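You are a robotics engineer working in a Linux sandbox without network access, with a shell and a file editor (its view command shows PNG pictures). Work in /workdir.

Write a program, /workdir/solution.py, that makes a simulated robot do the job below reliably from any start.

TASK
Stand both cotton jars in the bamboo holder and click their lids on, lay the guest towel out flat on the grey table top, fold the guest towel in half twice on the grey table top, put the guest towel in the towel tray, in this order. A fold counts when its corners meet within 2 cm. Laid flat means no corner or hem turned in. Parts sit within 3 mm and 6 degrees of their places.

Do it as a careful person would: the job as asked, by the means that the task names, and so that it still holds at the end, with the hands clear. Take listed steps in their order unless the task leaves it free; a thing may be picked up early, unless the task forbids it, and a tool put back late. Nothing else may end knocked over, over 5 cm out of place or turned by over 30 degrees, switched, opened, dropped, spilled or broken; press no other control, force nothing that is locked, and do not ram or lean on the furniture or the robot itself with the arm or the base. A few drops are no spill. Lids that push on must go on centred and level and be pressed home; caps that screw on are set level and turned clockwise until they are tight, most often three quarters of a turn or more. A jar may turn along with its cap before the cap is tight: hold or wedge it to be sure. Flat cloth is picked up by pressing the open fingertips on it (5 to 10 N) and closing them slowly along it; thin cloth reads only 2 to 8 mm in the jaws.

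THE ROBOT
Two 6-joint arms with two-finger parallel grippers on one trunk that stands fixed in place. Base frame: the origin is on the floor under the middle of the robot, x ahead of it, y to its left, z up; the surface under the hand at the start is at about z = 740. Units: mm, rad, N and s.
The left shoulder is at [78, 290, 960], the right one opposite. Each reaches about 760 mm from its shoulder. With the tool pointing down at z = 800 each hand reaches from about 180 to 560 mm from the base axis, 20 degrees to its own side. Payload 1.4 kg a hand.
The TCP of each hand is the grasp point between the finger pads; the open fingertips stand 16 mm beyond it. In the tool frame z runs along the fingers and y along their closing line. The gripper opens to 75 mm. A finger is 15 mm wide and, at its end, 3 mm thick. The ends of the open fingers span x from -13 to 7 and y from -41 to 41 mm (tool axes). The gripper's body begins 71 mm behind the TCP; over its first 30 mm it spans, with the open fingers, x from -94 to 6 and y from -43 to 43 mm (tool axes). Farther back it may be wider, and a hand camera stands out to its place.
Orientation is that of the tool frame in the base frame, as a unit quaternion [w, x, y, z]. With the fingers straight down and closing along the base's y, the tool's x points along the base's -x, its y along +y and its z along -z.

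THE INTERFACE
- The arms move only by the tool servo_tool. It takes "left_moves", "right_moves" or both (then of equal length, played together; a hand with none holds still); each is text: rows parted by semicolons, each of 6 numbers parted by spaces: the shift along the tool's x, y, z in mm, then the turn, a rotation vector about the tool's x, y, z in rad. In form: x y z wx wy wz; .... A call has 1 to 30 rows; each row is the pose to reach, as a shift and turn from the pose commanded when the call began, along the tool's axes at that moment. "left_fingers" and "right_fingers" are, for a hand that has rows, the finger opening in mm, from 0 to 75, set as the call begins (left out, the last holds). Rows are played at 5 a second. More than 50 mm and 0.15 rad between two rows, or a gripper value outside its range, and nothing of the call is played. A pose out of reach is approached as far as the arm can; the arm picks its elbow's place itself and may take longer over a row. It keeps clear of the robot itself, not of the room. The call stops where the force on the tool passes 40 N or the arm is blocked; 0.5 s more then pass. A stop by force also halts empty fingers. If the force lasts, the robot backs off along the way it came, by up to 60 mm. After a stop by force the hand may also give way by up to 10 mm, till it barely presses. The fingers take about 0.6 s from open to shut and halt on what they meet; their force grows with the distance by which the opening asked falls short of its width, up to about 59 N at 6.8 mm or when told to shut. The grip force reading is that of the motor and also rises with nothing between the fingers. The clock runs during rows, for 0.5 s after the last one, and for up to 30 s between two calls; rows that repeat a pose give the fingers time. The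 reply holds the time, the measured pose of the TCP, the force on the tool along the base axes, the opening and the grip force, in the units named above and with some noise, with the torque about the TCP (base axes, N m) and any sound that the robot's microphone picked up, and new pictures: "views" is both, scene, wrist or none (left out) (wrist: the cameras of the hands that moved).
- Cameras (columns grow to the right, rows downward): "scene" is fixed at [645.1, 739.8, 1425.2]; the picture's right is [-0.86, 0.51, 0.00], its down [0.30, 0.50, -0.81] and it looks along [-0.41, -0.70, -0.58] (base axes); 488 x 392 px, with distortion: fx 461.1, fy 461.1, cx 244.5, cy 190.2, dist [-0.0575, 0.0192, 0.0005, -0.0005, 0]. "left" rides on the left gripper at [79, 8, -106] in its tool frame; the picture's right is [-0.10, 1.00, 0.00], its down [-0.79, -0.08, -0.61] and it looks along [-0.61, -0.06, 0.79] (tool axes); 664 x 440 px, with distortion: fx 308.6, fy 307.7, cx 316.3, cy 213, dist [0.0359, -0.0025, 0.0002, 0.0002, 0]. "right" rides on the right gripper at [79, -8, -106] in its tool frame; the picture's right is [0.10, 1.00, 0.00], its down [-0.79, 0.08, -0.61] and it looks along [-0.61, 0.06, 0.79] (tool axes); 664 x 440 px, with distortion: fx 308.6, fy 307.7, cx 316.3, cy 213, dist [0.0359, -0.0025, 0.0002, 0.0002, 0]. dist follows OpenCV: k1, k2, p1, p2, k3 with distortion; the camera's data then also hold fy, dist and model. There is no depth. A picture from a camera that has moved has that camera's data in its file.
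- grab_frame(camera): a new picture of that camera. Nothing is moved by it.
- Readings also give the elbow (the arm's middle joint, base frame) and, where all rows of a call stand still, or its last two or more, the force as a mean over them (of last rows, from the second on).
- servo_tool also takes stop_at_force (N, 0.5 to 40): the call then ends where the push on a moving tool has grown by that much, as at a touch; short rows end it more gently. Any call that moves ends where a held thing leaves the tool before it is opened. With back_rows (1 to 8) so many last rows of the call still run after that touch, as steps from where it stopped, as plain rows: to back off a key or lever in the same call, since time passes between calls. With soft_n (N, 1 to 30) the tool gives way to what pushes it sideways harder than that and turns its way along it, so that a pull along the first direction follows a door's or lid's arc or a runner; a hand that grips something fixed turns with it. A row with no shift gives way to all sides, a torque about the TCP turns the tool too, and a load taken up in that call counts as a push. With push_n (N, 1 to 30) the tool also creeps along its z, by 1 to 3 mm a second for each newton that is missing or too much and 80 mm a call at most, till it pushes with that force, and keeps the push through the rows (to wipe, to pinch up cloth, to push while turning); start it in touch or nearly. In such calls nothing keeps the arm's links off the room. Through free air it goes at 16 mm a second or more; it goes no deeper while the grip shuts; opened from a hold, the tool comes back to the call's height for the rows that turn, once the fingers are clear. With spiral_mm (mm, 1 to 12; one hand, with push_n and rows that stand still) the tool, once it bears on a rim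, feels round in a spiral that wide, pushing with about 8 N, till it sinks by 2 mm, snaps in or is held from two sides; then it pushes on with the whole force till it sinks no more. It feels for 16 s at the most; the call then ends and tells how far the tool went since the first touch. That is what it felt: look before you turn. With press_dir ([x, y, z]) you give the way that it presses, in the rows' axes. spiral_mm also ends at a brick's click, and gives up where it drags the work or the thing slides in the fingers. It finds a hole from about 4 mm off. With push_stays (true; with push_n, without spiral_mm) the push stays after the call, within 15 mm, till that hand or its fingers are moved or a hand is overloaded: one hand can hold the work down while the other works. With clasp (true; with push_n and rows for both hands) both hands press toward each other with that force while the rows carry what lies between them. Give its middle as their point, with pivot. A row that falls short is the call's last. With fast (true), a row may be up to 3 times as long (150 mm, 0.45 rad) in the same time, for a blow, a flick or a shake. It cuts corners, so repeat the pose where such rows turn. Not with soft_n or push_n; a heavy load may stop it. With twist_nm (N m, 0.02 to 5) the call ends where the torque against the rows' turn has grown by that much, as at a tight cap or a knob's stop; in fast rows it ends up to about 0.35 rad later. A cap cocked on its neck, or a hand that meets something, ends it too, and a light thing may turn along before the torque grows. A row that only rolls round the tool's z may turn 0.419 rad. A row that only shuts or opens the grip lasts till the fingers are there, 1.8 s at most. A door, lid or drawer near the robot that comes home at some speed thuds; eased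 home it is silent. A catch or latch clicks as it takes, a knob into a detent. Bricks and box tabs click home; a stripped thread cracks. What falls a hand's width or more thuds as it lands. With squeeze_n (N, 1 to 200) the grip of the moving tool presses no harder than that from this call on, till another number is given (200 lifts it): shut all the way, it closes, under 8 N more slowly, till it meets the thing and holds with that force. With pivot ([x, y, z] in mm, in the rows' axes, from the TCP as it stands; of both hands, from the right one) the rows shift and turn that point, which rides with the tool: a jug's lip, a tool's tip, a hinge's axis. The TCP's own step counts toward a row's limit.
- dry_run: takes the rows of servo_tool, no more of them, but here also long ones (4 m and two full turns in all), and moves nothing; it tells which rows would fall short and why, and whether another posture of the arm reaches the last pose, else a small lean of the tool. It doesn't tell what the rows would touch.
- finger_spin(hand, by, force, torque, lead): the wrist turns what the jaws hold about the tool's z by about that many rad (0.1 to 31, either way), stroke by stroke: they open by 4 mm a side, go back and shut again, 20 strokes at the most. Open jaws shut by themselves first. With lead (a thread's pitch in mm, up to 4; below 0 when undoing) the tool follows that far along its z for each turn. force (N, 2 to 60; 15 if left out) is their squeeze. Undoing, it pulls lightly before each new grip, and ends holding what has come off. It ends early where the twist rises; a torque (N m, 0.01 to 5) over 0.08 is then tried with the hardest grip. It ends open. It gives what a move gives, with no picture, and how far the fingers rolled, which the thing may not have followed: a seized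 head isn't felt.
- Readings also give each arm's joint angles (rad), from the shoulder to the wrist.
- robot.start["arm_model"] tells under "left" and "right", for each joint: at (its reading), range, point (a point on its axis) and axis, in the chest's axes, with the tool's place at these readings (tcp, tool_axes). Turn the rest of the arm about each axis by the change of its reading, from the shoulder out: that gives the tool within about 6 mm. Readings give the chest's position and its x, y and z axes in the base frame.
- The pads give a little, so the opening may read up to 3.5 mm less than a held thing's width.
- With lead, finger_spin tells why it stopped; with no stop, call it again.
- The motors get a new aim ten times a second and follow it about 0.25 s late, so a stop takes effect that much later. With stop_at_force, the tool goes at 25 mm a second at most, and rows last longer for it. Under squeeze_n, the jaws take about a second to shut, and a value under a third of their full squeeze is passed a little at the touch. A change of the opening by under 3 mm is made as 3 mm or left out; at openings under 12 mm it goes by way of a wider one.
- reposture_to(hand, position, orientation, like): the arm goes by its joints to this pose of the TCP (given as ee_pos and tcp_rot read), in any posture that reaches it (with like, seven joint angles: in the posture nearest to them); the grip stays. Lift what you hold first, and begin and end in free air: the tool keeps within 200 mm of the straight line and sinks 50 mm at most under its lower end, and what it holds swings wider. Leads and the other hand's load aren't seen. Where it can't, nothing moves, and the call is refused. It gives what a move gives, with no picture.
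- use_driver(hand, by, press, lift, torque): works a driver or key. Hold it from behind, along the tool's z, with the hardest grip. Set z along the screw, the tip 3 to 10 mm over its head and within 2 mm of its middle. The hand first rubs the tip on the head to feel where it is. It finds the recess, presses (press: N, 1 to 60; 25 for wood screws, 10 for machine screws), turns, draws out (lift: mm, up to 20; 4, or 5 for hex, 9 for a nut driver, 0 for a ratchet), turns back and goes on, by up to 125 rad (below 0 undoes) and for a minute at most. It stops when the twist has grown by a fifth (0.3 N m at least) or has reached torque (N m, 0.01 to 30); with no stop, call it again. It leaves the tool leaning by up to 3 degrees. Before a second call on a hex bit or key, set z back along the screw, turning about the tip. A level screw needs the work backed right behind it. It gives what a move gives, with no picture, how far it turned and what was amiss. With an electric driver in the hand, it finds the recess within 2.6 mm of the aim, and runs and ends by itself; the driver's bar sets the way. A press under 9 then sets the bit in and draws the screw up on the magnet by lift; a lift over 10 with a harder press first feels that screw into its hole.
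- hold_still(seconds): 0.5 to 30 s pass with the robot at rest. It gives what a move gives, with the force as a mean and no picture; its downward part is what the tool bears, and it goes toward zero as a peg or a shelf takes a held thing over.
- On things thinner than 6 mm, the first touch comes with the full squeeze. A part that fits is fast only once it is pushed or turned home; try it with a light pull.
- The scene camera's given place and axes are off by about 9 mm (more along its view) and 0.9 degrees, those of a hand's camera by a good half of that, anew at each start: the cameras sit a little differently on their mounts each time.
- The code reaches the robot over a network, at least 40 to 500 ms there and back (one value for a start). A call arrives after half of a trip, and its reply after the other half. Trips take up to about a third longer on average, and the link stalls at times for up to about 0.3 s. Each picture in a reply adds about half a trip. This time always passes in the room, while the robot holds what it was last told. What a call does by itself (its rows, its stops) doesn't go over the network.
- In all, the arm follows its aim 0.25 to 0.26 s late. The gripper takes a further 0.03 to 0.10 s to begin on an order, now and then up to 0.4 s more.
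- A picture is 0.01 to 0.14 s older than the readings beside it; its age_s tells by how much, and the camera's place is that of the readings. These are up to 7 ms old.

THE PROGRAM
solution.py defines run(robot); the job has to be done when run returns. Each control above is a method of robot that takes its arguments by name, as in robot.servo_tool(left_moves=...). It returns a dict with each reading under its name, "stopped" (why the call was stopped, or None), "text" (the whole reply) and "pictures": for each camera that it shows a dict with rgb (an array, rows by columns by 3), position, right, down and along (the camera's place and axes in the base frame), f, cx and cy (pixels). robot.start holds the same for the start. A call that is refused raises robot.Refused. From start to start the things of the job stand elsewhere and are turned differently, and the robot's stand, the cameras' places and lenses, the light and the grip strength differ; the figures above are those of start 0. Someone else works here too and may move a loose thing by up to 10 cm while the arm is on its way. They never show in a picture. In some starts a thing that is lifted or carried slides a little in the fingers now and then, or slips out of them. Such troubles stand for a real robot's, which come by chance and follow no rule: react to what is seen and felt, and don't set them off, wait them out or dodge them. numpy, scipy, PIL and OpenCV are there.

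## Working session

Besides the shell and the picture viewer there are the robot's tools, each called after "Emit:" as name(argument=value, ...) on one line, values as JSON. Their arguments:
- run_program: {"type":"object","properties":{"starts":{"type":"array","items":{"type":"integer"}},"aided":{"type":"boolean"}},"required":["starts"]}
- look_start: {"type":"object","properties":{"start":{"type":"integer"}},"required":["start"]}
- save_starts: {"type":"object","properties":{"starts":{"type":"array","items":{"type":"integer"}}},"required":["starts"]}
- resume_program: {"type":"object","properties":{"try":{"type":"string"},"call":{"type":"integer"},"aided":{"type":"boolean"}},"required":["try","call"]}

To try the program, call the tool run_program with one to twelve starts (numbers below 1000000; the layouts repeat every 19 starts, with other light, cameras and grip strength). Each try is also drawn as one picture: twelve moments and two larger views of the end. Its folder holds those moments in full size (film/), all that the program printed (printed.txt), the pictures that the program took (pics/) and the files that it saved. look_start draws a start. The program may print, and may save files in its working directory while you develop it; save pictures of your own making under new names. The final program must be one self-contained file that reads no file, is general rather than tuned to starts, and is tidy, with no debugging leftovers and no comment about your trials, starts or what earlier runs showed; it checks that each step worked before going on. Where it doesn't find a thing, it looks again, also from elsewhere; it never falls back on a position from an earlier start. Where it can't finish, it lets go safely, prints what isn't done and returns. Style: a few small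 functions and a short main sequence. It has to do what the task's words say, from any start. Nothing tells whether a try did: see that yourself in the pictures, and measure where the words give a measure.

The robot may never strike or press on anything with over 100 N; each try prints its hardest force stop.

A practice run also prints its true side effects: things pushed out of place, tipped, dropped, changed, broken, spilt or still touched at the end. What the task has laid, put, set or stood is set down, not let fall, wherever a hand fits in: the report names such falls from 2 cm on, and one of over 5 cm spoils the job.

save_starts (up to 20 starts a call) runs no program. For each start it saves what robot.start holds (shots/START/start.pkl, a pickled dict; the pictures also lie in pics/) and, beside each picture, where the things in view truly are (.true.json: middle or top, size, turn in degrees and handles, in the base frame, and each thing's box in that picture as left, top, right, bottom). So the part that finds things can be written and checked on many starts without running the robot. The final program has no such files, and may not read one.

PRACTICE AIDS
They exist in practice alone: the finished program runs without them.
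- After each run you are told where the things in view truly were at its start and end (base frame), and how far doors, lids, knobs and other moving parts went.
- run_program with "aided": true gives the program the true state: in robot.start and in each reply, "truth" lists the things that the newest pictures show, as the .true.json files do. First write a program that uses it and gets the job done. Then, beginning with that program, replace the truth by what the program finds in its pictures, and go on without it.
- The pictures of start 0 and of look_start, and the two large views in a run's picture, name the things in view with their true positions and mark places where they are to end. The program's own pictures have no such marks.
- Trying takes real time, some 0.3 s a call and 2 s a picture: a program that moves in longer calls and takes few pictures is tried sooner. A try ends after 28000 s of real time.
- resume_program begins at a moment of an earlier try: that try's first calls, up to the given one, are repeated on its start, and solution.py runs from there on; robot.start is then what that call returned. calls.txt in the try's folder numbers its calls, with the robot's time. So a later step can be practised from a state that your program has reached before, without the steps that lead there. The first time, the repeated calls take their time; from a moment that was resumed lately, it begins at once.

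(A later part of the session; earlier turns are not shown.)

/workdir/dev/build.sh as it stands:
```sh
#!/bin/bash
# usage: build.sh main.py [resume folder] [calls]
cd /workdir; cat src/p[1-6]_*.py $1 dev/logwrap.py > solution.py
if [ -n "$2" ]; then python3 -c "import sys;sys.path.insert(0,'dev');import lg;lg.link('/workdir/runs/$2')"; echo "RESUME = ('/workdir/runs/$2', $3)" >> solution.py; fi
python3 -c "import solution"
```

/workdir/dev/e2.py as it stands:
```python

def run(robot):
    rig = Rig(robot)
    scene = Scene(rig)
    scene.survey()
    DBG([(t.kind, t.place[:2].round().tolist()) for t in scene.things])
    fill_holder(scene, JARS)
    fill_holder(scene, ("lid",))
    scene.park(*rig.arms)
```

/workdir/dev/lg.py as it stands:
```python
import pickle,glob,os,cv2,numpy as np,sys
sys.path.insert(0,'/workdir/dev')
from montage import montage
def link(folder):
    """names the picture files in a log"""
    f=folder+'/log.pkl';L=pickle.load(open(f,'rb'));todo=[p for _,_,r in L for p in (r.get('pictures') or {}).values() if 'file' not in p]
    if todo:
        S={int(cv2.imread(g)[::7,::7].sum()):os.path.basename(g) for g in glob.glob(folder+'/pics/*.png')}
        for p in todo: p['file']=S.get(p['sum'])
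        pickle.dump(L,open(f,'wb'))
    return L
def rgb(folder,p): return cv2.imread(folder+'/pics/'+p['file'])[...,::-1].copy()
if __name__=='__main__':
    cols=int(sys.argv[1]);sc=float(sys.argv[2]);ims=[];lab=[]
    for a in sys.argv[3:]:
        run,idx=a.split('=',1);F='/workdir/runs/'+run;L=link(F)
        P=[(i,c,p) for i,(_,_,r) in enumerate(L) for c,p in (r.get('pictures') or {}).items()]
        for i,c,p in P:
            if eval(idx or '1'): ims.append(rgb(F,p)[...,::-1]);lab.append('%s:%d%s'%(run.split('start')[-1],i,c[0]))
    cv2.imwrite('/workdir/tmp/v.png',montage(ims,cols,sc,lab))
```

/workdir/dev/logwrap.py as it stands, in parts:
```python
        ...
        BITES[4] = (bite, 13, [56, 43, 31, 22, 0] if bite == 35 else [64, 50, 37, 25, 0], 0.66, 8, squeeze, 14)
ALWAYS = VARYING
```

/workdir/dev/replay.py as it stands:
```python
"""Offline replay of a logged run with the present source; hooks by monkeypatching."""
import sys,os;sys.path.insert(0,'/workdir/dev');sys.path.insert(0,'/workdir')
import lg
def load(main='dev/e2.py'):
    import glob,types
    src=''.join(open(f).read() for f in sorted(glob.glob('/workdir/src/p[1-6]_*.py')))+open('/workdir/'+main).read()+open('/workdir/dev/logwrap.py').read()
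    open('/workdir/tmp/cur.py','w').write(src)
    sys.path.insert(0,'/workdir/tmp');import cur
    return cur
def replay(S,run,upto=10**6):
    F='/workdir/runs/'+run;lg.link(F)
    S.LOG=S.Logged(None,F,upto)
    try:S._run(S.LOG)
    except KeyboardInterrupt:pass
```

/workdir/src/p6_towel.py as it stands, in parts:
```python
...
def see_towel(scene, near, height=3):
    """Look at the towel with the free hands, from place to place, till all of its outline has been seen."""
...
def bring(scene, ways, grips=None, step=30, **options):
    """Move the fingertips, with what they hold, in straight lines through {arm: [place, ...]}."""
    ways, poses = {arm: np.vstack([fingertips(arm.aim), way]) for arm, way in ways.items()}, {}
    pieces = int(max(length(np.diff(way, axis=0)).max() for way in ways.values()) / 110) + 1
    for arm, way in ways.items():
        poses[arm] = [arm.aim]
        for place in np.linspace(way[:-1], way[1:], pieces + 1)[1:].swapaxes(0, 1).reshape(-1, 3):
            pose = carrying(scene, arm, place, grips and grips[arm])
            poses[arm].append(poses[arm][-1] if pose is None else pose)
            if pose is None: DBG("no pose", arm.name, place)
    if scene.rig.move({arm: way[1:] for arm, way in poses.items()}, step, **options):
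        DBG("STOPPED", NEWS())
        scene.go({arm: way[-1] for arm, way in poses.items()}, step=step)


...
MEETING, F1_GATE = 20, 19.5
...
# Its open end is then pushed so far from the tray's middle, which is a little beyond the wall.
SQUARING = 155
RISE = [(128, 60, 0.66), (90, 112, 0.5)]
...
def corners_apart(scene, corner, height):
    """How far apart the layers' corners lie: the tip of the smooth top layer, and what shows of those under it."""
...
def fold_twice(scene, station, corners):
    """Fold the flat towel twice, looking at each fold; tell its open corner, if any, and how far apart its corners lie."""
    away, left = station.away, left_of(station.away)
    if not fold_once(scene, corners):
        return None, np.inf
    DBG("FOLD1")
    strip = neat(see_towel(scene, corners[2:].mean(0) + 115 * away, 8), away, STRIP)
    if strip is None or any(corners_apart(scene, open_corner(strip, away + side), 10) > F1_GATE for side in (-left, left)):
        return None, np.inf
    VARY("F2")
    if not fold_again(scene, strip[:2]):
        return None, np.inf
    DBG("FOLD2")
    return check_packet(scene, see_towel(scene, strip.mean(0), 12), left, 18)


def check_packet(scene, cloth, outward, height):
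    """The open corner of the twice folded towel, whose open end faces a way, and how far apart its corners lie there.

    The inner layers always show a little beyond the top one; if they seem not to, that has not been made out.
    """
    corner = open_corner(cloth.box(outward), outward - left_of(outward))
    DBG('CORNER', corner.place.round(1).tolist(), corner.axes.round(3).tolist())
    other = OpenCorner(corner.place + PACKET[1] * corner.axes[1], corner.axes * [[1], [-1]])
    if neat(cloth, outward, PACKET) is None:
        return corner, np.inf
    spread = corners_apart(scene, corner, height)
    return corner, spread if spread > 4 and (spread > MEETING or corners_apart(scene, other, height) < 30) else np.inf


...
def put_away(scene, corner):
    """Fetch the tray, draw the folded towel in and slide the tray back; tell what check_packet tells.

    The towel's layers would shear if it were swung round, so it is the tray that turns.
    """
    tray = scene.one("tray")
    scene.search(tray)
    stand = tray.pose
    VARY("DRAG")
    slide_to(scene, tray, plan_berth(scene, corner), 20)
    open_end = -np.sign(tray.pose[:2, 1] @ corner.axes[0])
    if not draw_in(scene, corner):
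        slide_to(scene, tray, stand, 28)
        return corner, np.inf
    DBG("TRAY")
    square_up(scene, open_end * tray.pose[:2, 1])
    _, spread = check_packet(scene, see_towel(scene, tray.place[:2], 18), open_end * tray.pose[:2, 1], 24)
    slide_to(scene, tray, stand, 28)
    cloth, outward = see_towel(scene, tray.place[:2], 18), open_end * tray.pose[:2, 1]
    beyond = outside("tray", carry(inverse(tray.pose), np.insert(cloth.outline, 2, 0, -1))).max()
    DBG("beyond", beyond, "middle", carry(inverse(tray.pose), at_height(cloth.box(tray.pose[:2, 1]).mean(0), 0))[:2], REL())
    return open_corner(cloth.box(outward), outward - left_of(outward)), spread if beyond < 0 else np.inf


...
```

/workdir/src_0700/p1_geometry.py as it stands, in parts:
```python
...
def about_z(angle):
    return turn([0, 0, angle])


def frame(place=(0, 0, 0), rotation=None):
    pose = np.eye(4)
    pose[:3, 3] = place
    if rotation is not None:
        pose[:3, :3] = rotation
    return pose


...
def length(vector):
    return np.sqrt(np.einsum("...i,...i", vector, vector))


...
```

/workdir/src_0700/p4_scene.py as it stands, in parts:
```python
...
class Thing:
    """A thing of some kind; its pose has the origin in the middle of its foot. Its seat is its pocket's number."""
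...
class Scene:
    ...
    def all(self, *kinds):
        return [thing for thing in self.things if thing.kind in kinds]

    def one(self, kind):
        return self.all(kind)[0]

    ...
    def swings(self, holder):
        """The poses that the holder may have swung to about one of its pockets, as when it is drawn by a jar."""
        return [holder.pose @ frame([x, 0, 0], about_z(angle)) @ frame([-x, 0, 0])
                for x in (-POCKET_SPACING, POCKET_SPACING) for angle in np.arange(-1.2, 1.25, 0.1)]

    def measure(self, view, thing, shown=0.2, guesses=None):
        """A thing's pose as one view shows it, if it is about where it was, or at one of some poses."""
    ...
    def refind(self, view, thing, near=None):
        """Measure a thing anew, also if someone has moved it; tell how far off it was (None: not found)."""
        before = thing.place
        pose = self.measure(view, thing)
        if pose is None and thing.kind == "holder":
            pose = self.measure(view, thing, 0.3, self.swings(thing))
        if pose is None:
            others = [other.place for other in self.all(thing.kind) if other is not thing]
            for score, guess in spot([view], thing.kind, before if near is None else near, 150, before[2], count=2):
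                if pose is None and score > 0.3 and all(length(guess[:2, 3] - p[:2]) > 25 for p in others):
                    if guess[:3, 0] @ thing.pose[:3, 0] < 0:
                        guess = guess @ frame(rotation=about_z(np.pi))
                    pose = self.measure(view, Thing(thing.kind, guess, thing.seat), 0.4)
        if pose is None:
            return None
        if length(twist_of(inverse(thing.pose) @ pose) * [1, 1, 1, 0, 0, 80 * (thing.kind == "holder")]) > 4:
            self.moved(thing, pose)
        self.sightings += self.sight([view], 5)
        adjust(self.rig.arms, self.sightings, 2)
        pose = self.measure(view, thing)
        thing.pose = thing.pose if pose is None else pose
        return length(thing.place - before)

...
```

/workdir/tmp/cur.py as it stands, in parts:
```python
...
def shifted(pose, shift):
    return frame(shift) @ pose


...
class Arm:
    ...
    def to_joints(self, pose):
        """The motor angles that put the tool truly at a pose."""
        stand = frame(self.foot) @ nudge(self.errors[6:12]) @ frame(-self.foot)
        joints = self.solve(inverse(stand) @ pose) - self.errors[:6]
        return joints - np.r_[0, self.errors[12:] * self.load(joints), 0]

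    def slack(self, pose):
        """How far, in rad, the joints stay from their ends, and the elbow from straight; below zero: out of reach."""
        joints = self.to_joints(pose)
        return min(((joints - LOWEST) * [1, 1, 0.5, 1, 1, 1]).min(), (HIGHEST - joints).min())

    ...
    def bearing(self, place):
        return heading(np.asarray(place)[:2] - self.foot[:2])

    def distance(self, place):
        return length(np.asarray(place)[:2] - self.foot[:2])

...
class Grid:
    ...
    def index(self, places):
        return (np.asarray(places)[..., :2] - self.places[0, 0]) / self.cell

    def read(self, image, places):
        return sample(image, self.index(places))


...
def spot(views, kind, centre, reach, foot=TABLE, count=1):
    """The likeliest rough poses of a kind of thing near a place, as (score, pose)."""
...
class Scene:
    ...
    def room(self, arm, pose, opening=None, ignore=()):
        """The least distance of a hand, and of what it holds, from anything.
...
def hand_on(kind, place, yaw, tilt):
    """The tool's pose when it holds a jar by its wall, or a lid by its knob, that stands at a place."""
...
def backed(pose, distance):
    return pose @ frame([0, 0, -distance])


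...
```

```bash
cd /workdir; sed -i 's/^VARIANTS = .*/VARIANTS = [dict(sq=162), dict(sq=167)]/' dev/e51.py; rm -rf tmp/queue; mkdir tmp/queue; dev/build.sh dev/e51.py; cat src/p5_jars.py
```

```text
# ---------------------------------------------------------------- jars and lids

SQUEEZE = 40
EASY_REACH = 655
LONG_SLIDE = 12
TILTS = np.radians([0, 10, -10, 20, -20, 30, -30, 38, -40, 45, 50, 55, 60])
# For picking up and for letting go: the jaws' opening; and the width that they then hold.
Jaws = namedtuple("Jaws", "taking leaving width")
JAWS = {"lid": Jaws(46, 34, 16), "green jar": Jaws(75, 66, 49), "white jar": Jaws(75, 66, 49)}
Plan = namedtuple("Plan", "cost thing arm tilt take_yaw put_yaw", defaults=[None] * 5)
IN_HAND = np.array([2.0, 2.0, 3.0, 0.015, 0.015, 0.3])


class Lost(Failed):
    """A thing is not where it was thought to be; the arguments are the thing and other places to try."""


def hand_on(kind, place, yaw, tilt):
    """The tool's pose when it holds a jar by its wall, or a lid by its knob, that stands at a place."""
    rotation = aimed(yaw, tilt)
    if kind == "lid":
        height, pad = LID_TOP + 1.5 + 7 * np.cos(tilt) + 6 * abs(np.sin(tilt)), [0, 0, 9]
    else:
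        height, pad = 40 + 8 * abs(np.sin(tilt)), [-3, 0, 3]
    return frame(place + UP * height - rotation @ pad, rotation)


def backed(pose, distance):
    return pose @ frame([0, 0, -distance])


def best_yaw(scene, arm, thing, place, tilt, opening):
    """The cost and heading of the best way to hold a thing at a place with some tilt."""
    best = (np.inf, 0.0)
    touching = [t for t in scene.things if t is thing or t.kind == "towel" or length(t.place[:2] - place[:2]) < 10]
    free = copy.copy(arm)
    free.held = None
    for swerve in sorted(np.radians(np.arange(-90, 91, 15)), key=abs):
        yaw = arm.bearing(place) + swerve
        pose = hand_on(thing.kind, place, yaw, tilt)
        slack = min(arm.slack(p) for p in (pose, backed(pose, 85), shifted(pose, 40 * UP)))
        barred = any(length(twist_of(inverse(pose) @ other) * np.repeat([1, 100], 3)) < 30 for other in scene.barred)
        if slack < 0.03 or abs(swerve) > best[0] or barred:
            continue
        room = min(scene.room(free, backed(pose, back), opening, touching) for back in (0, 45, 95))
        if room > 3:
            best = min(best, (abs(swerve) + 0.15 * max(0, 14 - room) + 6 * max(0, 0.25 - slack), yaw))
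    return best


def plan_carry(scene, thing, source, target):
    """The easiest way to carry a thing from one place to another in one grip; endless cost if none."""
    jaws, best = JAWS[thing.kind], Plan(np.inf)
    for arm, tilt in itertools.product(scene.rig.arms, TILTS):
        lean = 2 * abs(tilt) + 10 * max(0, tilt - 0.8) * (thing.kind == "lid")
        if lean < best.cost and max(arm.distance(source), arm.distance(target)) < 740:
            put_cost, put_yaw = best_yaw(scene, arm, thing, target, tilt, jaws.leaving)
            if put_cost < best.cost:
                take_cost, take_yaw = best_yaw(scene, arm, thing, source, tilt, jaws.taking)
                best = min(best, Plan(lean + take_cost + put_cost, thing, arm, tilt, take_yaw, put_yaw), key=by_first)
    return best


def free_places(scene, near, count):
    """Places on the table, within easy reach and with room round them, the nearest first."""
    places = [at_height(p, TABLE) for p in Grid(near, 420, 60).places.reshape(-1, 2)]
    places = [p for p in places if 260 < min(arm.distance(p) for arm in scene.rig.arms) < 560
              and scene.inside_table(p) > 60 and min(scene.gap(p[None]), p[0] - 190) > 65]
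    return sorted(places, key=lambda p: length(p[:2] - near[:2]))[:count]


def plan_relay(scene, thing, target):
    """A free place from which a thing is easily brought to its target: the cost in all, and the plan to get there."""
    best = (np.inf, None, None)
    for place in free_places(scene, (thing.place + target) / 2, 20):
        onward = plan_carry(scene, thing, place, target).cost
        if onward < best[0]:
            plan = plan_carry(scene, thing, thing.place, place)
            best = min(best, (onward + plan.cost, place, plan), key=by_first)
    return best


def holding(arm):
    return -5 < arm.opening - JAWS[arm.held.kind].width < 3


def take(scene, plan):
    """Close in on a thing, looking at it twice on the way, and grip it."""
    rig, arm, thing, jaws = scene.rig, plan.arm, plan.thing, JAWS[plan.thing.kind]
    scene.park(rig.other(arm))

    def grip(back):
        return backed(hand_on(thing.kind, thing.place, plan.take_yaw, plan.tilt), back)

    def still_there(view, reach):
        """One that is cocked on the holder is matched only from above, and is taken where it was seen then."""
        off = scene.refind(view, thing)
        DBG("take", thing.kind, off, thing.place)
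        return thing.place[2] > TABLE + 1 if off is None else off < reach

    if not still_there(scene.look({arm: grip(95)}, fingers=75)[0], 15):
        raise Lost(thing)
    rig.move({arm: [grip(50)]}, step=20, fingers=max(60, jaws.taking))
    if still_there(rig.views(arm)[0], 10):
        rig.move({arm: [grip(back) for back in (30, 20, 12, 8, 4, 2, 0)]}, 10, fingers=jaws.taking)
    if length(arm.place - grip(0)[:3, 3]) > 8:
        scene.barred += [grip(0)] * rig.stopped
        rig.move({arm: [backed(arm.pose, 45)]})
        raise Lost(thing)
    DBG("at grip", twist_of(inverse(grip(0)) @ arm.pose)[:3])
    arm.held = Thing(thing.kind, inverse(arm.pose) @ thing.pose)
    arm.held.pose[1, 3] = 0
    rig.stay([arm], 6, fingers=0, squeeze_n=SQUEEZE)
    scene.moved(thing, thing.pose)
    scene.things.remove(thing)


def let_go(scene, arm, thing, place):
    """Open the fingers, rise clear and draw back; the thing is thought to stand at a place then."""
    scene.rig.stay([arm], 4, fingers=JAWS[thing.kind].leaving)
    arm.held, thing.pose = None, frame(place)
    scene.things.append(thing)
    scene.rig.move({arm: [shifted(backed(arm.pose, back), up * UP) for back, up in ((0, 5), (0, 10), (5, 12), (80, 12))]}, 20)


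def check_grip(scene, plan):
    """If the thing has left the fingers, it is somewhere on the way here."""
    if not holding(plan.arm):
        DBG("DROPPED", plan.arm.opening, NEWS())
        here, source = plan.arm.place, plan.thing.place
        let_go(scene, plan.arm, plan.thing, at_height(here, TABLE))
        raise Lost(plan.thing, source, (here + source) / 2)


def see_held(view):
    """Measure how far the held thing has slid in the fingers; a jar's outline tells only of a long slide."""
    arm, held = view.arm, view.arm.held
    slides = [(0, 0, 0), (5, 0, 0), (10, 0, 0)]
    if held.kind != "lid":
        slides = itertools.product(range(0, 45, 7), (0, 10), (0, 0.2, -0.2))
    best = (0.4, held.pose)
    for down, aside, swing in slides:
        guess = nudge([aside, 0, 0, 0, swing, 0]) @ held.pose @ frame(-down * UP)
        found = fit(view, held.kind, arm.pose @ guess, 8, IN_HAND)
        if convincing(found, 0.25, 0):
            pose = arm.mount @ found.seen
            best = max(best, (found.matched + 0.1 * (length(pose[:3, 3] - held.place) < 10), pose), key=by_first)
    slid = length(best[1][:3, 3] - held.place) + 20 * length(best[1][:3, 2] - held.pose[:3, 2])
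    DBG("held", held.kind, (best[1] - held.pose)[:3, 3], 57 * twist_of(inverse(held.pose) @ best[1])[3:], "%.2f" % best[0])
    if held.kind == "lid" or slid > LONG_SLIDE:
        held.pose = best[1]
    return slid


def upright_at(arm, place, yaw):
    """The tool's pose that stands what it holds upright at a place."""
    tool = inverse(arm.held.pose)
    return frame(place, about_z(yaw - heading(tool[:, 1]) + np.pi / 2)) @ tool


def foot(arm):
    return (arm.pose @ arm.held.pose)[:3, 3]


def hover(scene, plan, place):
    """Carry the held thing close to a place; give the view from there, less that thing, and how far it has slid."""
    arm = plan.arm
    goal = upright_at(arm, place, plan.put_yaw)
    poses = [shifted(backed(goal, back), up * UP) for back, up in ((65, 0), (50, 22), (30, 40), (0, 50))]
    check_grip(scene, plan)
    scene.park(scene.rig.other(arm))
    for _ in range(2):
        stopped = scene.go({arm: next((p for p in poses if scene.room(arm, p) > 10), poses[-1])}, step=23, rest=1)
        check_grip(scene, plan)
        if not stopped:
            break
    view = scene.rig.views(arm)[0]
    slid = see_held(view)
    return view.without([Thing(arm.held.kind, arm.pose @ arm.held.pose).body]), slid


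def lower(scene, plan, place, depth):
    """Lower the held thing into a hole of some depth, feeling round if it meets the rim; tell whether it is in."""
    rig, arm = scene.rig, plan.arm
    over = upright_at(arm, place + (depth + 7) * UP, plan.put_yaw)
    low_enough = place[2] + {0: 8, LID_PLUG: 4}.get(depth, 3)
    rig.move({arm: [raised(over, (arm.place[2] + over[2, 3]) / 2), over]}, step=5, stop_at_force=18)
    for force in (14, 22):
        check_grip(scene, plan)
        rig.move({arm: [upright_at(arm, place - (2 if depth else 12) * UP, plan.put_yaw)]}, step=3, stop_at_force=force)
        DBG("down", rig.stopped, foot(arm) - place, arm.force)
        if foot(arm)[2] < low_enough:
            return True
        if see_held(rig.views(arm)[0]) > LONG_SLIDE:
            return False
        if depth:
            rig.stay([arm], 4, push_n=10, spiral_mm=5, press_dir=(-UP @ arm.pose[:3, :3]).round(4).tolist())
            DBG("spiral", foot(arm) - place, arm.force, NEWS())
    return foot(arm)[2] < low_enough


def click(rig, arm):
    """Press the held lid down, harder the second time, till it is heard to snap home."""
    for force in (25, 32):
        if "snap" not in rig.heard:
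            rig.press(arm, force)
            DBG("click", force, foot(arm), arm.force, NEWS())
    return "snap" in rig.heard


def pockets(scene):
    return carry(scene.one("holder").pose, [[x, 0, POCKET_FLOOR] for x in (-POCKET_SPACING, POCKET_SPACING)])


def reach_to(scene, place):
    return min(arm.distance(place) for arm in scene.rig.arms)


def seated(scene, kinds, index):
    return [thing for thing in scene.all(*kinds) if thing.seat == index]


def seat(scene, kind, index):
    """What a jar or lid is to stand on at one of the pockets, where exactly, and how deep it sinks in."""
    if kind != "lid":
        return scene.one("holder"), pockets(scene)[index], HOLDER_TOP - POCKET_FLOOR
    jar = seated(scene, JARS, index)[0]
    return jar, jar.place + UP * (JAR_HEIGHT - LID_PLUG), LID_PLUG


def bring_home(scene, plan, index):
    """Bring the held thing into its seat, measuring that on the way; tell whether it got there."""
    rig, arm, thing, holder, searched = scene.rig, plan.arm, plan.thing, scene.one("holder"), False
    for _ in range(5):
        support, place, _ = seat(scene, thing.kind, index)
        cost, yaw = best_yaw(scene, arm, thing, place, plan.tilt, JAWS[thing.kind].leaving)
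        if cost == np.inf:
            break
        plan, before = plan._replace(put_yaw=yaw), support.pose
        view, slid = hover(scene, plan, place)
        if slid > LONG_SLIDE:
            break
        off = scene.refind(view, support)
        DBG("support", support.kind, off, support.place)
        if not searched and (off is None or off > 10 and support is not holder):
            support.pose, searched = before, True
            scene.search(holder)
        elif off is None or off <= 10:
            rig.heard, searched = "", False
            done = lower(scene, plan, *seat(scene, thing.kind, index)[1:]) and (thing.kind != "lid" or click(rig, arm))
            scene.moved(holder, holder.pose)
            if done:
                return True
            rig.move({arm: [shifted(arm.pose, 25 * UP)]}, step=10)
    return False


def put_aside(scene, plan, places):
    """Set the held thing down on the table, at the first of some places that the hand gets to."""
    for place in places:
        cost, yaw = best_yaw(scene, plan.arm, plan.thing, place, plan.tilt, JAWS[plan.thing.kind].leaving)
        if cost < np.inf:
            plan = plan._replace(put_yaw=yaw)
            hover(scene, plan, place)
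            if not lower(scene, plan, place, 0):
                lower(scene, plan, place, 0)
            return let_go(scene, plan.arm, plan.thing, place)
    raise Failed("there is no place to put the %s down" % plan.thing.kind)


def draw_holder(scene, arm):
    """If a pocket is beyond easy reach, draw the holder nearer by the jar that a hand holds in it."""
    holder, far = scene.one("holder"), max(pockets(scene), key=lambda p: reach_to(scene, p))
    if reach_to(scene, far) <= EASY_REACH + 10:
        return
    outline = carry(holder.pose, np.vstack([ring(36, 0, x) for x in (-50, 0, 50)]))
    pulls = [at_height(-toward(one.bearing(far) + aside) * (one.distance(far) - EASY_REACH) / np.cos(aside), 0)
             for one in scene.rig.arms for aside in (0, 0.35, -0.35, 0.7, -0.7)]
    pulls = [pull for pull in pulls if arm.slack(shifted(arm.pose, pull)) > 0] or [np.zeros(3)]
    others = scene.all("towel", "holder") + [jar for jar in scene.all(*JARS) if jar.seat is not None]
    pull = max(pulls, key=lambda pull: min(25, scene.gap(outline + pull, others)) - 0.1 * length(pull))
    DBG("pull", pull)
    scene.rig.move({arm: [shifted(arm.pose, pull + 2 * UP)]}, step=6)
    scene.moved(holder, shifted(holder.pose, pull))


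def fill_pocket(scene, kinds, empty):
    """Carry the handiest loose jar or lid to an empty seat, or else to a place from which that is easier."""
    index = next((k for k in empty if reach_to(scene, pockets(scene)[k]) < EASY_REACH + 40), empty[-1])
    place = seat(scene, kinds[0], index)[1]
    loose = seated(scene, kinds, None)
    loose = [thing for thing in loose if thing.place[2] > TABLE + 1] or loose
    plan = min((plan_carry(scene, thing, thing.place, place) for thing in loose), key=by_first)
    if plan.cost > 3:
        cost, aside, relay = min((plan_relay(scene, thing, place) for thing in loose), key=by_first)
        if cost < plan.cost:
            DBG("RELAY", relay.thing.kind, relay.arm.name, np.degrees(relay[3:]), aside)
            take(scene, relay)
            return put_aside(scene, relay, [aside] + free_places(scene, aside, 20))
    if plan.cost == np.inf:
        raise Failed("no hand can bring a %s to the holder" % loose[0].kind)
    DBG("PLAN", plan.thing.kind, plan.arm.name, np.degrees(plan[3:]), plan.cost)
    take(scene, plan)
    home = bring_home(scene, plan, index)
    if home and kinds == JARS:
        draw_holder(scene, plan.arm)
        if index != empty[0]:
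            scene.rig.move({plan.arm: [shifted(plan.arm.pose, 30 * UP)]}, step=8)
            index = next((k for k in empty if bring_home(scene, plan, k)), None)
    if not home or index is None:
        return put_aside(scene, plan, free_places(scene, plan.thing.place, 40))
    let_go(scene, plan.arm, plan.thing, seat(scene, plan.thing.kind, index)[1])
    plan.thing.seat = index
    confirm(scene, plan.arm, plan.thing)


def confirm(scene, arm, thing):
    """See that a jar or lid sits in its seat; if not, it counts as loose again."""
    view, holder = scene.rig.views(arm)[0], scene.one("holder")
    DBG("holder", scene.refind(view, holder))
    for again in (False, True):
        if again:
            view = scene.search(holder)
        pose = scene.measure(view, thing)
        DBG("confirm", pose is not None and pose[:3, 3] - thing.place)
        if pose is not None and length(pose[:3, 3] - thing.place) < 6:
            return
    thing.pose, thing.seat = frame(at_height(thing.place, TABLE)), None
    raise Lost(thing)


def fill_holder(scene, kinds):
    """Give each pocket its jar, or each jar its lid, the farther one first."""
    for _ in range(12):
        empty = [k for k in (0, 1) if not seated(scene, kinds, k)]
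        if not empty:
            return
        try:
            fill_pocket(scene, kinds, sorted(empty, key=lambda k: -reach_to(scene, pockets(scene)[k])))
        except Lost as lost:
            DBG("lost")
            scene.search(lost.args[0], lost.args[1:])
    raise Failed("a %s would not go into its place" % kinds[0])
```

Emit:
resume_program(try="103_start140", call=213, aided=true)

```text
start 140: the program ran to its end; ended at 615 s after 26 calls; force stops 0; side effects: gt tray was pushed out of place; picture: runs/110_start140/film.png
truly, at the start (base frame, mm): bamboo holder middle [596.0, 190.0, 750.0], turned 65.0 degrees; cotton bud jar middle [530.0, 389.0, 775.0], turned -25.0 degrees; cotton pad jar middle [336.0, 105.0, 775.0], turned 154.0 degrees; bamboo lid middle [249.0, 41.0, 754.0], turned -154.0 degrees; bamboo lid middle [331.0, 231.0, 754.0], turned 178.0 degrees; guest towel middle [413.0, -127.0, 757.0], its own corners [[357.0, -146.0, 743.0], [448.0, -235.0, 743.0], [534.0, 9.0, 743.0], [287.0, -106.0, 770.0]], 36% lying open; grey table top top [538.0, -100.0, 740.0], turned -90.0 degrees; tray top [388.0, -475.0, 746.0], turned -90.0 degrees; towel tray middle [388.0, -475.0, 752.0], turned -90.0 degrees
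truly, at the end (base frame, mm): bamboo holder middle [659.0, 195.0, 750.0], turned 97.0 degrees; cotton bud jar middle [665.0, 153.0, 783.0], turned -51.0 degrees; cotton pad jar middle [654.0, 238.0, 783.0], turned -147.0 degrees; bamboo lid middle [665.0, 153.0, 826.0], turned -86.0 degrees; bamboo lid middle [654.0, 238.0, 826.0], turned -109.0 degrees; guest towel middle [405.0, -289.0, 758.0], its own corners [[460.0, -186.0, 749.0], [453.0, -185.0, 756.0], [453.0, -185.0, 764.0], [458.0, -190.0, 780.0]], 26% lying open; grey table top top [538.0, -100.0, 740.0], turned -90.0 degrees; tray top [405.0, -319.0, 746.0], turned -3.0 degrees; towel tray middle [405.0, -319.0, 752.0], turned -3.0 degrees
variant 0 {'sq': 162}
calls 27 clock 615.0 real 113
```

```bash
cd /workdir; d=$(ls -td runs/*/ | head -1); echo $d; cat $d/dbg.txt | cut -c1-220 | grep -v "seen . views" | grep "Q \|APART\|square"
```

```text
runs/110_start140/
[0] Q before   6,-9 10,-6 -9,-2 z [ 3. 10. 16. 27.] max 19 out [439. 446. 449. 430.]
[14] Q dragged  1,-8 5,-8 -12,0 z [ 9. 16. 24. 33.] max 19 out [117. 119. 123. 105.]
[16] square 37.1 REL [[0,0,9],[-8,2,16],[-8,6,24],[-1,-12,33]] short 8 19 long 4 12 diag 10 16 open 0.26
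[21] Q squared  1,-7 1,-7 -4,-2 z [ 9. 16. 24. 40.] max 7 out [138. 139. 139. 134.]
[26] APART 2.5495098 [[16, 12], [14, 11], [15, 10], [15, 10]]
[26] Q seen     1,-7 1,-7 -4,-2 z [ 9. 16. 24. 40.] max 7 out [138. 139. 139. 134.]
```

```bash
cd /workdir; python3 - <<'E'
import re
p='src/p6_towel.py'; s=open(p).read()
s=s.replace("SQUARING = 155","SQUARING = 160")
s=s.replace('''    return check_packet(scene, see_towel(scene, strip.mean(0), 12), left, 18)
''','''    corner, spread = check_packet(scene, see_towel(scene, strip.mean(0), 12), left, 18)
    # The inner layers always show a little beyond the top one; if they seem not to, that has not been made out.
    return corner, spread if spread > 4 else np.inf
''')
s=s.replace('''    """The open corner of the twice folded towel, whose open end faces a way, and how far apart its corners lie there.

    The inner layers always show a little beyond the top one; if they seem not to, that has not been made out.
    """
''','''    """The open corner of the twice folded towel, whose open end faces a way, and how far apart its corners lie there."""
''')
s=s.replace("spread if spread > 4 and (spread > MEETING or corners_apart(scene, other, height) < 30) else np.inf","spread if spread > MEETING or corners_apart(scene, other, height) < 30 else np.inf")
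s=s.replace("spread if beyond < 0 else np.inf","spread if beyond < 8 else np.inf")
open(p,'w').write(s)
p='src/p4_scene.py'; s=open(p).read()
old=s[s.index('        before = thing.place\n        pose = self.measure(view, thing)'):s.index('        if pose is None:\n            return None\n        if length(twist_of')]
new='''        before, others = thing.place, np.reshape([one.place for one in self.all(thing.kind) if one is not thing], (-1, 3))

        def its_own(pose):
            return pose is not None and (length(others[:, :2] - pose[:2, 3]) > 25).all()

        pose = self.measure(view, thing)
        if pose is None and thing.kind == "holder":
            pose = self.measure(view, thing, 0.3, self.swings(thing))
        if not its_own(pose):
            for score, guess in spot([view], thing.kind, before if near is None else near, 150, before[2], count=2):
                if not its_own(pose) and score > 0.3 and its_own(guess):
                    if guess[:3, 0] @ thing.pose[:3, 0] < 0:
                        guess = guess @ frame(rotation=about_z(np.pi))
                    pose = self.measure(view, Thing(thing.kind, guess, thing.seat), 0.4)
'''
s=s.replace(old,new).replace('        if pose is None:\n            return None\n        if length(twist_of','        if not its_own(pose):\n            return None\n        if length(twist_of')
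open(p,'w').write(s)
p='src/p5_jars.py'; s=open(p).read()
s=s.replace('''if pose is not None and length(pose[:3, 3] - thing.place) < 6:''','''if pose is not None and length(pose[:3, 3] - thing.place) < (12 if thing.kind == "lid" else 6):''')
s=s.replace('''    """See that a jar or lid sits in its seat; if not, it counts as loose again."""''','''    """See that a jar sits in its pocket, or that a lid has stayed where it snapped on; if not, it counts as loose again."""''')
open(p,'w').write(s)
E
sed -n 1,258p src/p1_geometry.py; cat src/p2_motion.py; tail -20 runs/103_start136/dbg.txt | cut -c1-200; cat tmp/t92.py
```

```text
"""Stand two cotton jars in their holder and lid them; flatten, fold and put away a guest towel.

The arms' readings are centimetres and degrees off, so the program first looks round with the hand
cameras and fits the arms' errors together with the places of the things. All poses after that are
true ones: 4 x 4 matrices in the base frame, in millimetres.
"""
import copy
import itertools
from collections import namedtuple
from contextlib import suppress
from functools import cached_property
from operator import itemgetter

import cv2
import numpy as np
from scipy.ndimage import gaussian_filter1d, map_coordinates, maximum_filter1d
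from scipy.spatial.transform import Rotation

TABLE = 740.0
UP = np.array([0.0, 0.0, 1.0])
by_first = itemgetter(0)


class Failed(Exception):
    """A step could not be done."""


# ---------------------------------------------------------------- geometry

def turn(vector):
    return cv2.Rodrigues(np.asarray(vector, float))[0]


def turn_of(rotation):
    sine = (rotation - rotation.T)[[2, 0, 1], [1, 2, 0]] / 2
    if np.trace(rotation) < 0:
        return Rotation.from_matrix(rotation).as_rotvec()
    return sine / np.sinc(np.arctan2(length(sine), (np.trace(rotation) - 1) / 2) / np.pi)


def about_y(angle):
    return turn([0, angle, 0])


def about_z(angle):
    return turn([0, 0, angle])


def frame(place=(0, 0, 0), rotation=None):
    pose = np.eye(4)
    pose[:3, 3] = place
    if rotation is not None:
        pose[:3, :3] = rotation
    return pose


def nudge(twist):
    return frame(twist[:3], turn(twist[3:]))


def twist_of(pose):
    return np.r_[pose[:3, 3], turn_of(pose[:3, :3])]


def inverse(pose):
    return frame(-pose[:3, 3] @ pose[:3, :3], pose[:3, :3].T)


def carry(pose, points):
    return np.asarray(points, float) @ pose[:3, :3].T + pose[:3, 3]


def shifted(pose, shift):
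    return frame(shift) @ pose


def raised(pose, z):
    return shifted(pose, UP * max(0, z - pose[2, 3]))


def between(first, last, share):
    swing = turn(share * turn_of(first[:3, :3].T @ last[:3, :3]))
    return frame(first[:3, 3] + share * (last[:3, 3] - first[:3, 3]), first[:3, :3] @ swing)


def length(vector):
    return np.sqrt(np.einsum("...i,...i", vector, vector))


def unit(vector):
    return vector / (length(vector)[..., None] + 1e-12)


def heading(vector):
    return np.arctan2(vector[1], vector[0])


def toward(angle):
    return np.array([np.cos(angle), np.sin(angle)])


def left_of(vector):
    return np.stack([-vector[..., 1], vector[..., 0]], -1)


def at_height(place, z):
    return np.array([place[0], place[1], z])


def upright(pose, z):
    return frame(at_height(pose[:2, 3], z), about_z(heading(pose[:, 0])))


def off_segment(points, first, last):
    share = np.clip((points - first) @ (last - first) / (length(last - first) ** 2 + 1e-9), 0, 1)
    return length(points - first - share[..., None] * (last - first))


# ---------------------------------------------------------------- the arms' geometry

DOWN = np.diag([-1.0, 1.0, -1.0])
LOWEST = np.array([-2.583, -1.536, 0.5, -1.536, 0.035, -2.059])
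HIGHEST = np.array([3.019, 2.059, 3.054, 1.536, 3.107, 2.059])
UPPER_ARM, FOREARM, WRIST_DROP = 264.0, np.array([245.0, 0, 60]), 74.0
WRIST_TO_TCP = np.array([44.0, 0, 166.3])
# The arm's errors: six joint offsets, the shift and lean of its foot, the give of four joints.
USUAL_ERRORS = np.r_[np.zeros(10), -0.012, 0, 1e-3, 1.8e-3, 5.5e-3, 0.03]
ERROR_SPREAD = np.r_[0.02, 0.02, 0.02, 0.06, 0.04, 0.06, 12, 7, 6, 0.004, 0.008, 0.002, 5e-4, 1e-3, 2e-3, 0.016]
STIFFNESS = np.array([420.0, 420.0, 280.0, 24.0, 24.0, 24.0])
CAMERA_MOUNT = {"left": frame([79.5, 7.9, -105.7], turn([-0.496, -0.548, 1.602])),
                "right": frame([79.5, -7.9, -105.7], turn([-0.533, -0.484, 1.416]))}


def aimed(bearing, tilt=0.0, spin=0.0):
    """The tool pointing down, leaned out along a bearing by tilt and rolled about its axis by spin."""
    return about_z(bearing) @ about_y(-tilt) @ about_z(spin) @ DOWN


class Arm:
    """One arm: its chain of joints, its fitted errors and its camera's mount."""

    def __init__(self, name):
        self.name = name
        self.side = 1.0 if name == "left" else -1.0
        self.foot = np.array([60.0, 300.0 * self.side, 960.0])
        self.errors = USUAL_ERRORS.copy()
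        self.mount = CAMERA_MOUNT[name]
        self.white = self.reading = self.joints = self.opening = self.force = self.held = self.order = None
        self.calls = 0

    def chain(self, joints):
        """The tool's pose and the places of shoulder, elbow and the two wrist joints, as built."""
        rotation = about_z(-self.side * joints[0])
        places = [self.foot + rotation[:, 0] * 20]
        links = (UP * UPPER_ARM, FOREARM, -UP * WRIST_DROP)
        for angle, link in zip(joints[1:4] - [0, np.pi / 2, np.pi / 2], links):
            rotation = rotation @ about_y(angle)
            places.append(places[-1] + rotation @ link)
        rotation = rotation @ turn([self.side * (joints[4] - np.pi / 2), 0, 0])
        rotation = rotation @ about_z(self.side * joints[5]) @ DOWN
        return frame(places[-1] + rotation @ WRIST_TO_TCP, rotation), np.array(places)

    def solve(self, pose):
        """The joint angles of a pose as built; one out of reach gives a straight elbow."""
        wrist = carry(pose, -WRIST_TO_TCP) - self.foot
        bearing = heading(wrist)
        m = about_z(-bearing) @ pose[:3, :3] @ DOWN
        pitch, sway = np.arctan2(m[0, 2], m[2, 2]), np.arcsin(np.clip(-m[1, 2], -1, 1))
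        out = length(wrist[:2]) - 20 + WRIST_DROP * np.sin(pitch)
        up = wrist[2] + WRIST_DROP * np.cos(pitch)
        fore = length(FOREARM)
        bend = np.arccos(np.clip((out**2 + up**2 - UPPER_ARM**2 - fore**2) / (2 * UPPER_ARM * fore), -1, 1))
        shoulder = np.arctan2(out, up) - np.arctan2(fore * np.sin(bend), UPPER_ARM + fore * np.cos(bend))
        elbow = bend + np.arctan2(FOREARM[2], FOREARM[0])
        return np.array([-self.side * bearing, shoulder, elbow, pitch + np.pi - shoulder - elbow,
                         np.pi / 2 + self.side * sway, self.side * np.arctan2(m[1, 0], m[1, 1])])

    def load(self, joints):
        """The torque of the arm's own weight on its second to fifth joint, in N m."""
        tool, places = self.chain(joints)
        middles = np.vstack([(places[:3] + places[1:]) / 2, places[3] + tool[:3, :3] @ [5, 0, 57]])
        weights = np.array([12.8, 9.8, 4.4, 11.3]) / 1000
        moments = np.array([weights[k:] @ (middles[k:, :2] - places[k, :2]) for k in range(4)])
        out = toward(-self.side * joints[0])
        return np.r_[moments[:3] @ out, self.side * np.cos(joints[1:4].sum()) * moments[3] @ left_of(out)]

    def truly(self, joints, errors=None, load=None):
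        """Where the tool truly is when the motors read these angles."""
        errors = self.errors if errors is None else errors
        give = np.r_[0, errors[12:] * (self.load(joints) if load is None else load), 0]
        stand = frame(self.foot) @ nudge(errors[6:12]) @ frame(-self.foot)
        return stand @ self.chain(joints + errors[:6] + give)[0]

    def to_joints(self, pose):
        """The motor angles that put the tool truly at a pose."""
        stand = frame(self.foot) @ nudge(self.errors[6:12]) @ frame(-self.foot)
        joints = self.solve(inverse(stand) @ pose) - self.errors[:6]
        return joints - np.r_[0, self.errors[12:] * self.load(joints), 0]

    def slack(self, pose):
        """How far, in rad, the joints stay from their ends, and the elbow from straight; below zero: out of reach."""
        joints = self.to_joints(pose)
        return min(((joints - LOWEST) * [1, 1, 0.5, 1, 1, 1]).min(), (HIGHEST - joints).min())

    def eased(self, pose):
        """A pose, leaned outward as far as it takes to keep the elbow bent: a straight arm reads false forces."""
        axis = at_height(-left_of(toward(self.bearing(pose[:3, 3]))), 0)
        poses = (frame(pose[:3, 3], turn(angle * axis) @ pose[:3, :3]) for angle in np.arange(0, 0.6, 0.03))
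        return next((one for one in poses if self.to_joints(one)[2] > LOWEST[2] + 0.06), pose)

    def pressing(self, pose, force):
        """The pose to aim at so that the soft joints push straight down with a force, the tool resting at a pose."""
        joints = self.to_joints(pose)
        levers = self.chain(joints)[0][2, 3] - np.array([self.chain(joints + step)[0][2, 3] for step in np.eye(6) / 1000])
        return self.truly(joints + force * levers / STIFFNESS)

    def swing(self, first, last):
        """Poses from one to another with the joints turning evenly, no lower than a straight line."""
        start, end = self.to_joints(first), self.to_joints(last)
        count = rows_between(first, last, ROW_SHIFT)
        path = [self.truly(start + (end - start) * (k + 1) / count) for k in range(count)]
        heights = np.linspace(first[2, 3], last[2, 3], count + 1)[1:]
        return [raised(pose, z) for pose, z in zip(path[:-1], heights)] + [last]

    def bearing(self, place):
        return heading(np.asarray(place)[:2] - self.foot[:2])

    def distance(self, place):
        return length(np.asarray(place)[:2] - self.foot[:2])

    def polar(self, inward, distance, z, tilt=0.0, spin=0.0):
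        """A pose by its bearing toward the robot's middle and its distance from the arm's foot."""
        bearing = -self.side * inward
        place = at_height(self.foot[:2] + distance * toward(bearing), z)
        return frame(place, aimed(bearing, tilt, -self.side * spin))

    def body(self, pose=None):
        """Points along the arm and its hand, at a pose or as they stand."""
        tool, places = self.chain(self.joints if pose is None else self.to_joints(pose))
        line = np.vstack([places, carry(tool, [[-44, 0, -100], [0, 0, -30], [0, 0, -100], [79, 0, -106]])])
        return np.linspace(line[:-1], line[1:], 6).reshape(-1, 3)

    @property
    def pose(self):
        return self.truly(self.joints)

    @property
    def place(self):
        return self.pose[:3, 3]

    @property
    def aim(self):
        """The pose that the arm was last told to take."""
        return self.truly(self.solve(self.order))

    def built(self, pose):
        """What the arm reads when it truly is at a pose."""
        return self.chain(self.to_joints(pose))[0]


# ---------------------------------------------------------------- moving

ROW_SHIFT, ROW_TURN = 45.0, 0.13


def rows_between(first, last, step):
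    shift = length(last[:3, 3] - first[:3, 3])
    swing = length(turn_of(first[:3, :3].T @ last[:3, :3]))
    return int(np.ceil(max(1, shift / step, swing / ROW_TURN)))


class Rig:
    """The robot, commanded in true poses."""

    def __init__(self, robot):
        self.robot, self.heard, self.stopped = robot, "", False
        self.arms = (Arm("left"), Arm("right"))
        self.note(robot.start)
        for arm in self.arms:
            arm.order = arm.reading

    def other(self, arm):
        return self.arms[arm is self.arms[0]]

    def note(self, reply):
        self.reply = reply
        self.heard += str(reply.get("heard", ""))
        for arm in self.arms:
            w, x, y, z = reply[arm.name + "_tcp_rot"]
            arm.reading = frame(reply[arm.name + "_ee_pos"], Rotation.from_quat([x, y, z, w]).as_matrix())
            arm.joints = arm.solve(arm.reading)
            arm.opening = reply[arm.name + "_opening"]
            arm.force = np.array(reply[arm.name + "_ft_force"])

    def send(self, rows, fingers=None, touching=False, **options):
        """Play {arm: [pose from the last order, ...]} in one call; tell whether it stopped early."""
        for arm, poses in rows.items():
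            options[arm.name + "_moves"] = "; ".join(" ".join("%.4f" % v for v in twist_of(p)) for p in poses)
            if fingers is not None:
                options[arm.name + "_fingers"] = fingers
        self.note(self.robot.servo_tool(**options))
        self.stopped = bool(self.reply["stopped"]) or any("out of reach" in key for key in self.reply)
        for arm, poses in rows.items():
            # The standing order is not told: after a stop or a push it is the reading, and near it in free air.
            arm.calls = 1 if self.stopped or "push_n" in options else min(arm.calls + 1, 6)
            arm.order = between(arm.reading, arm.order @ poses[-1], 1 if touching and arm.calls > 1 else 1 - 1 / arm.calls)
        return self.stopped

    def play(self, steps, views=None, **options):
        """Play {arm: [pose, ...]}, a row for each pose."""
        count = len(next(iter(steps.values())))
        for begin in range(0, count, 30):
            if views and begin + 30 >= count:
                options["views"] = views
            if self.send({arm: [inverse(arm.order) @ arm.built(pose) for pose in poses[begin:begin + 30]]
                          for arm, poses in steps.items()}, **options):
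                break
        return self.stopped

    def move(self, ways, step=ROW_SHIFT, rest=0, **options):
        """Move in straight lines through {arm: [pose, ...]}, both arms in time, and rest so many rows."""
        steps = {arm: [arm.aim] for arm in ways}
        for index in range(max(len(way) for way in ways.values())):
            goals = {arm: arm.eased(way[min(index, len(way) - 1)]) for arm, way in ways.items()}
            count = max(rows_between(steps[arm][-1], goal, step) for arm, goal in goals.items())
            for arm, goal in goals.items():
                steps[arm] += [between(steps[arm][-1], goal, (k + 1) / count) for k in range(count)]
        return self.play({arm: poses[1:] + poses[-1:] * rest for arm, poses in steps.items()}, **options)

    def stay(self, arms, rows, **options):
        return self.send({arm: [np.eye(4)] * rows for arm in arms}, **options)

    def press(self, arm, force):
        """Push straight down from where the tool rests, slowly up to a force, and ease off again."""
        shares = np.r_[np.linspace(0.1, 1, 10), 1, 1, 0.7, 0.4, 0.15, 0]
        return self.play({arm: [arm.pressing(arm.pose, force * share) for share in shares]})

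    def views(self, *arms):
        """Pictures from some hands, once they have come to rest."""
        for _ in range(4):
            before = [arm.place for arm in arms]
            self.stay(arms, 1, views="wrist")
            if max(length(arm.place - place) for arm, place in zip(arms, before)) < 2.5:
                break
        return [View(arm, self.reply["pictures"][arm.name], self.other(arm).body()) for arm in arms]
[21] PLAN white jar right [45.  35.  18.9] 1.7
[24] take white jar 3.1 [580.9  63.7 740. ]
[26] take white jar 0.6 [581.5  63.5 740. ]
[27] at grip [-2.3 -0.4 -1.6]
[30] held white jar [ 0.6  0.6 -1.6] [ 0.5  0.7 -3. ] 0.59
[30] support holder 0.2 [ 523.7 -138.4  740. ]
[32] down False [-0.5 -1.6 -0.6] [-3.3 -1.5  4.1]
[35] holder 1.2
[35] confirm [-1.6  0.   0. ]
[35] PLAN green jar right [55.  48.6 19.7] 3.0
[37] take green jar 3.7 [687.3 -85.6 740. ]
[39] take green jar None [687.3 -85.6 740. ]
[40] lost
import sys,os,shutil,traceback,time;sys.path.insert(0,'/workdir/dev')
import replay
S=replay.load('dev/e49.py')
run=sys.argv[1]; d='/workdir/tmp/rp_'+run
shutil.rmtree(d,ignore_errors=True);os.mkdir(d);os.chdir(d)
t=time.time()
try: replay.replay(S,run,int(sys.argv[2]))
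except Exception: traceback.print_exc()
print(len(S.LOG.log), time.time()-t)
os.system('cut -c1-110 dbg.txt | tail -%s'%sys.argv[3])
```

```bash
cd /workdir; cat > tmp/t95.py <<'E'
import sys,os,shutil,traceback,time;sys.path.insert(0,'/workdir/dev')
import replay, numpy as np
S=replay.load('dev/e49.py')
run='103_start136'; d='/workdir/tmp/rp_'+run
shutil.rmtree(d,ignore_errors=True);os.mkdir(d);os.chdir(d)
try: replay.replay(S,run,45)
except BaseException: traceback.print_exc()
sc=S.SCENE; j=sc.one('green jar'); print(j.place,[a.distance(j.place) for a in sc.rig.arms])
for arm in sc.rig.arms:
  for t in (50,55,60,63,66,70):
    for sw in (0,):
        pose=S.hand_on('green jar',j.place,arm.bearing(j.place)+sw,np.radians(t))
        print(arm.name,t,['%.2f'%arm.slack(p) for p in (pose,S.backed(pose,85),S.shifted(pose,40*S.UP))],'%.0f'%sc.room(arm,pose,75,[j]), arm.to_joints(pose).round(2))
E
python3 tmp/t95.py 2>&1 | tail -20
```

```text
Not done: the jars, their lids and the towel (no hand can bring a green jar to the holder).
[716.   -1.5 740. ] [np.float64(721.9605262149958), np.float64(720.74634343766)]
left 50 ['-0.13', '0.25', '-0.13'] 31 [ 0.4  1.5  0.2  0.4  1.6 -0. ]
left 55 ['-0.13', '0.35', '-0.13'] 25 [ 0.4  1.6  0.2  0.3  1.6 -0. ]
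left 60 ['0.03', '0.43', '0.02'] 13 [ 0.4  1.4  0.6  0.1  1.6 -0. ]
left 63 ['0.10', '0.47', '0.10'] 7 [ 0.4  1.4  0.7 -0.1  1.6 -0. ]
left 66 ['0.15', '0.50', '0.16'] -0 [ 0.4  1.4  0.8 -0.2  1.6 -0. ]
left 70 ['0.20', '0.54', '0.22'] -9 [ 0.4  1.3  0.9 -0.4  1.6 -0. ]
right 50 ['-0.13', '0.23', '-0.13'] 16 [0.4 1.5 0.2 0.5 1.6 0. ]
right 55 ['-0.13', '0.34', '-0.13'] 12 [0.4 1.6 0.2 0.3 1.6 0. ]
right 60 ['-0.05', '0.42', '-0.06'] 8 [0.4 1.5 0.4 0.1 1.6 0. ]
right 63 ['0.06', '0.46', '0.07'] -0 [ 0.4  1.4  0.6 -0.   1.6  0. ]
right 66 ['0.12', '0.49', '0.13'] -3 [ 0.4  1.4  0.7 -0.2  1.6  0. ]
right 70 ['0.18', '0.52', '0.19'] -9 [ 0.4  1.4  0.8 -0.3  1.6  0. ]
```

```bash
cd /workdir; sed -i 's/45, 50, 55, 60\])/45, 50, 55, 60, 63])/' src/p5_jars.py; cp src/p7_main.py dev/e49.py; cat >> dev/e49.py <<'E'

BUDGET = 2000
AGAIN_ = 0
ALWAYS_ = True
E
sed -i 's/^ALWAYS = VARYING/ALWAYS = globals().get("ALWAYS_", False)/' dev/logwrap.py
for d in runs/103_*; do s=${d##*start}; echo -n "$s($((s%19))) "; done; echo
(timeout 200 python3 tmp/t92.py 103_start133 110 12 2>&1 | tail -22) & (timeout 200 python3 tmp/t92.py 103_start136 45 5 2>&1 | tail -12) ; wait
```

```text
132(18) 133(0) 134(1) 135(2) 136(3) 138(5) 140(7) 141(8) 143(10) 145(12) 147(14) 148(15) 
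    return self.look({arm: pose})
           ~~~~~~~~~^^^^^^^^^^^^^
  File "/workdir/tmp/cur.py", line 825, in look
    return self.rig.views(*goals)
           ~~~~~~~~~~~~~~^^^^^^^^
  File "/workdir/tmp/cur.py", line 345, in views
    return [View(arm, self.reply["pictures"][arm.name], self.other(arm).body()) for arm in arms]
                      ~~~~~~~~~~~~~~~~~~~~~~^^^^^^^^^^
KeyError: 'left'
[62] PLAN lid left [ 20.   80.5 -16.4] 2.0
[64] take lid 1.7 [258.  318.3 740. ]
[66] take lid 0.9 [257.1 318.2 740. ]
[67] at grip [-0.6  0.3 -0.9]
[70] held lid [-0.1 -0.1 -1.7] [-0.6 -0.1 -1.7] 1.03
[70] support white jar 3.8 [526.3 159.7 748. ]
[72] down False [0.  0.5 1.2] [0.5 0.1 6.6]
[73] click 25 [527.6 159.5 812.8] [-6.7  2.4 -1.6] {'heard': 'snap'}
[76] holder 0.8
[76] confirm [-7.   2.9  0. ]
[76] station 7.5 [430. -40.] 0.0
[76] slide holder [107.7  22.1   0. ] left 10.0
87 34.603129863739014
    return self.rig.views(*goals)
           ~~~~~~~~~~~~~~^^^^^^^^
  File "/workdir/tmp/cur.py", line 345, in views
    return [View(arm, self.reply["pictures"][arm.name], self.other(arm).body()) for arm in arms]
                      ~~~~~~~~~~~~~~~~~~~~~~^^^^^^^^^^
KeyError: 'left'
[35] PLAN green jar right [55.  48.6 19.7] 3.0
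[37] take green jar 3.7 [687.3 -85.6 740. ]
[39] take green jar None [687.3 -85.6 740. ]
[40] lost
[42] PLAN green jar left [ 63.  -24.7 -61.8] 4.6
46 37.196951150894165
```

```bash
cd /workdir; dev/build.sh dev/e49.py; tail -5 dev/e49.py; cp -r src src_0900
```

```text
        print("The job is done.")

BUDGET = 2000
AGAIN_ = 0
ALWAYS_ = True
```

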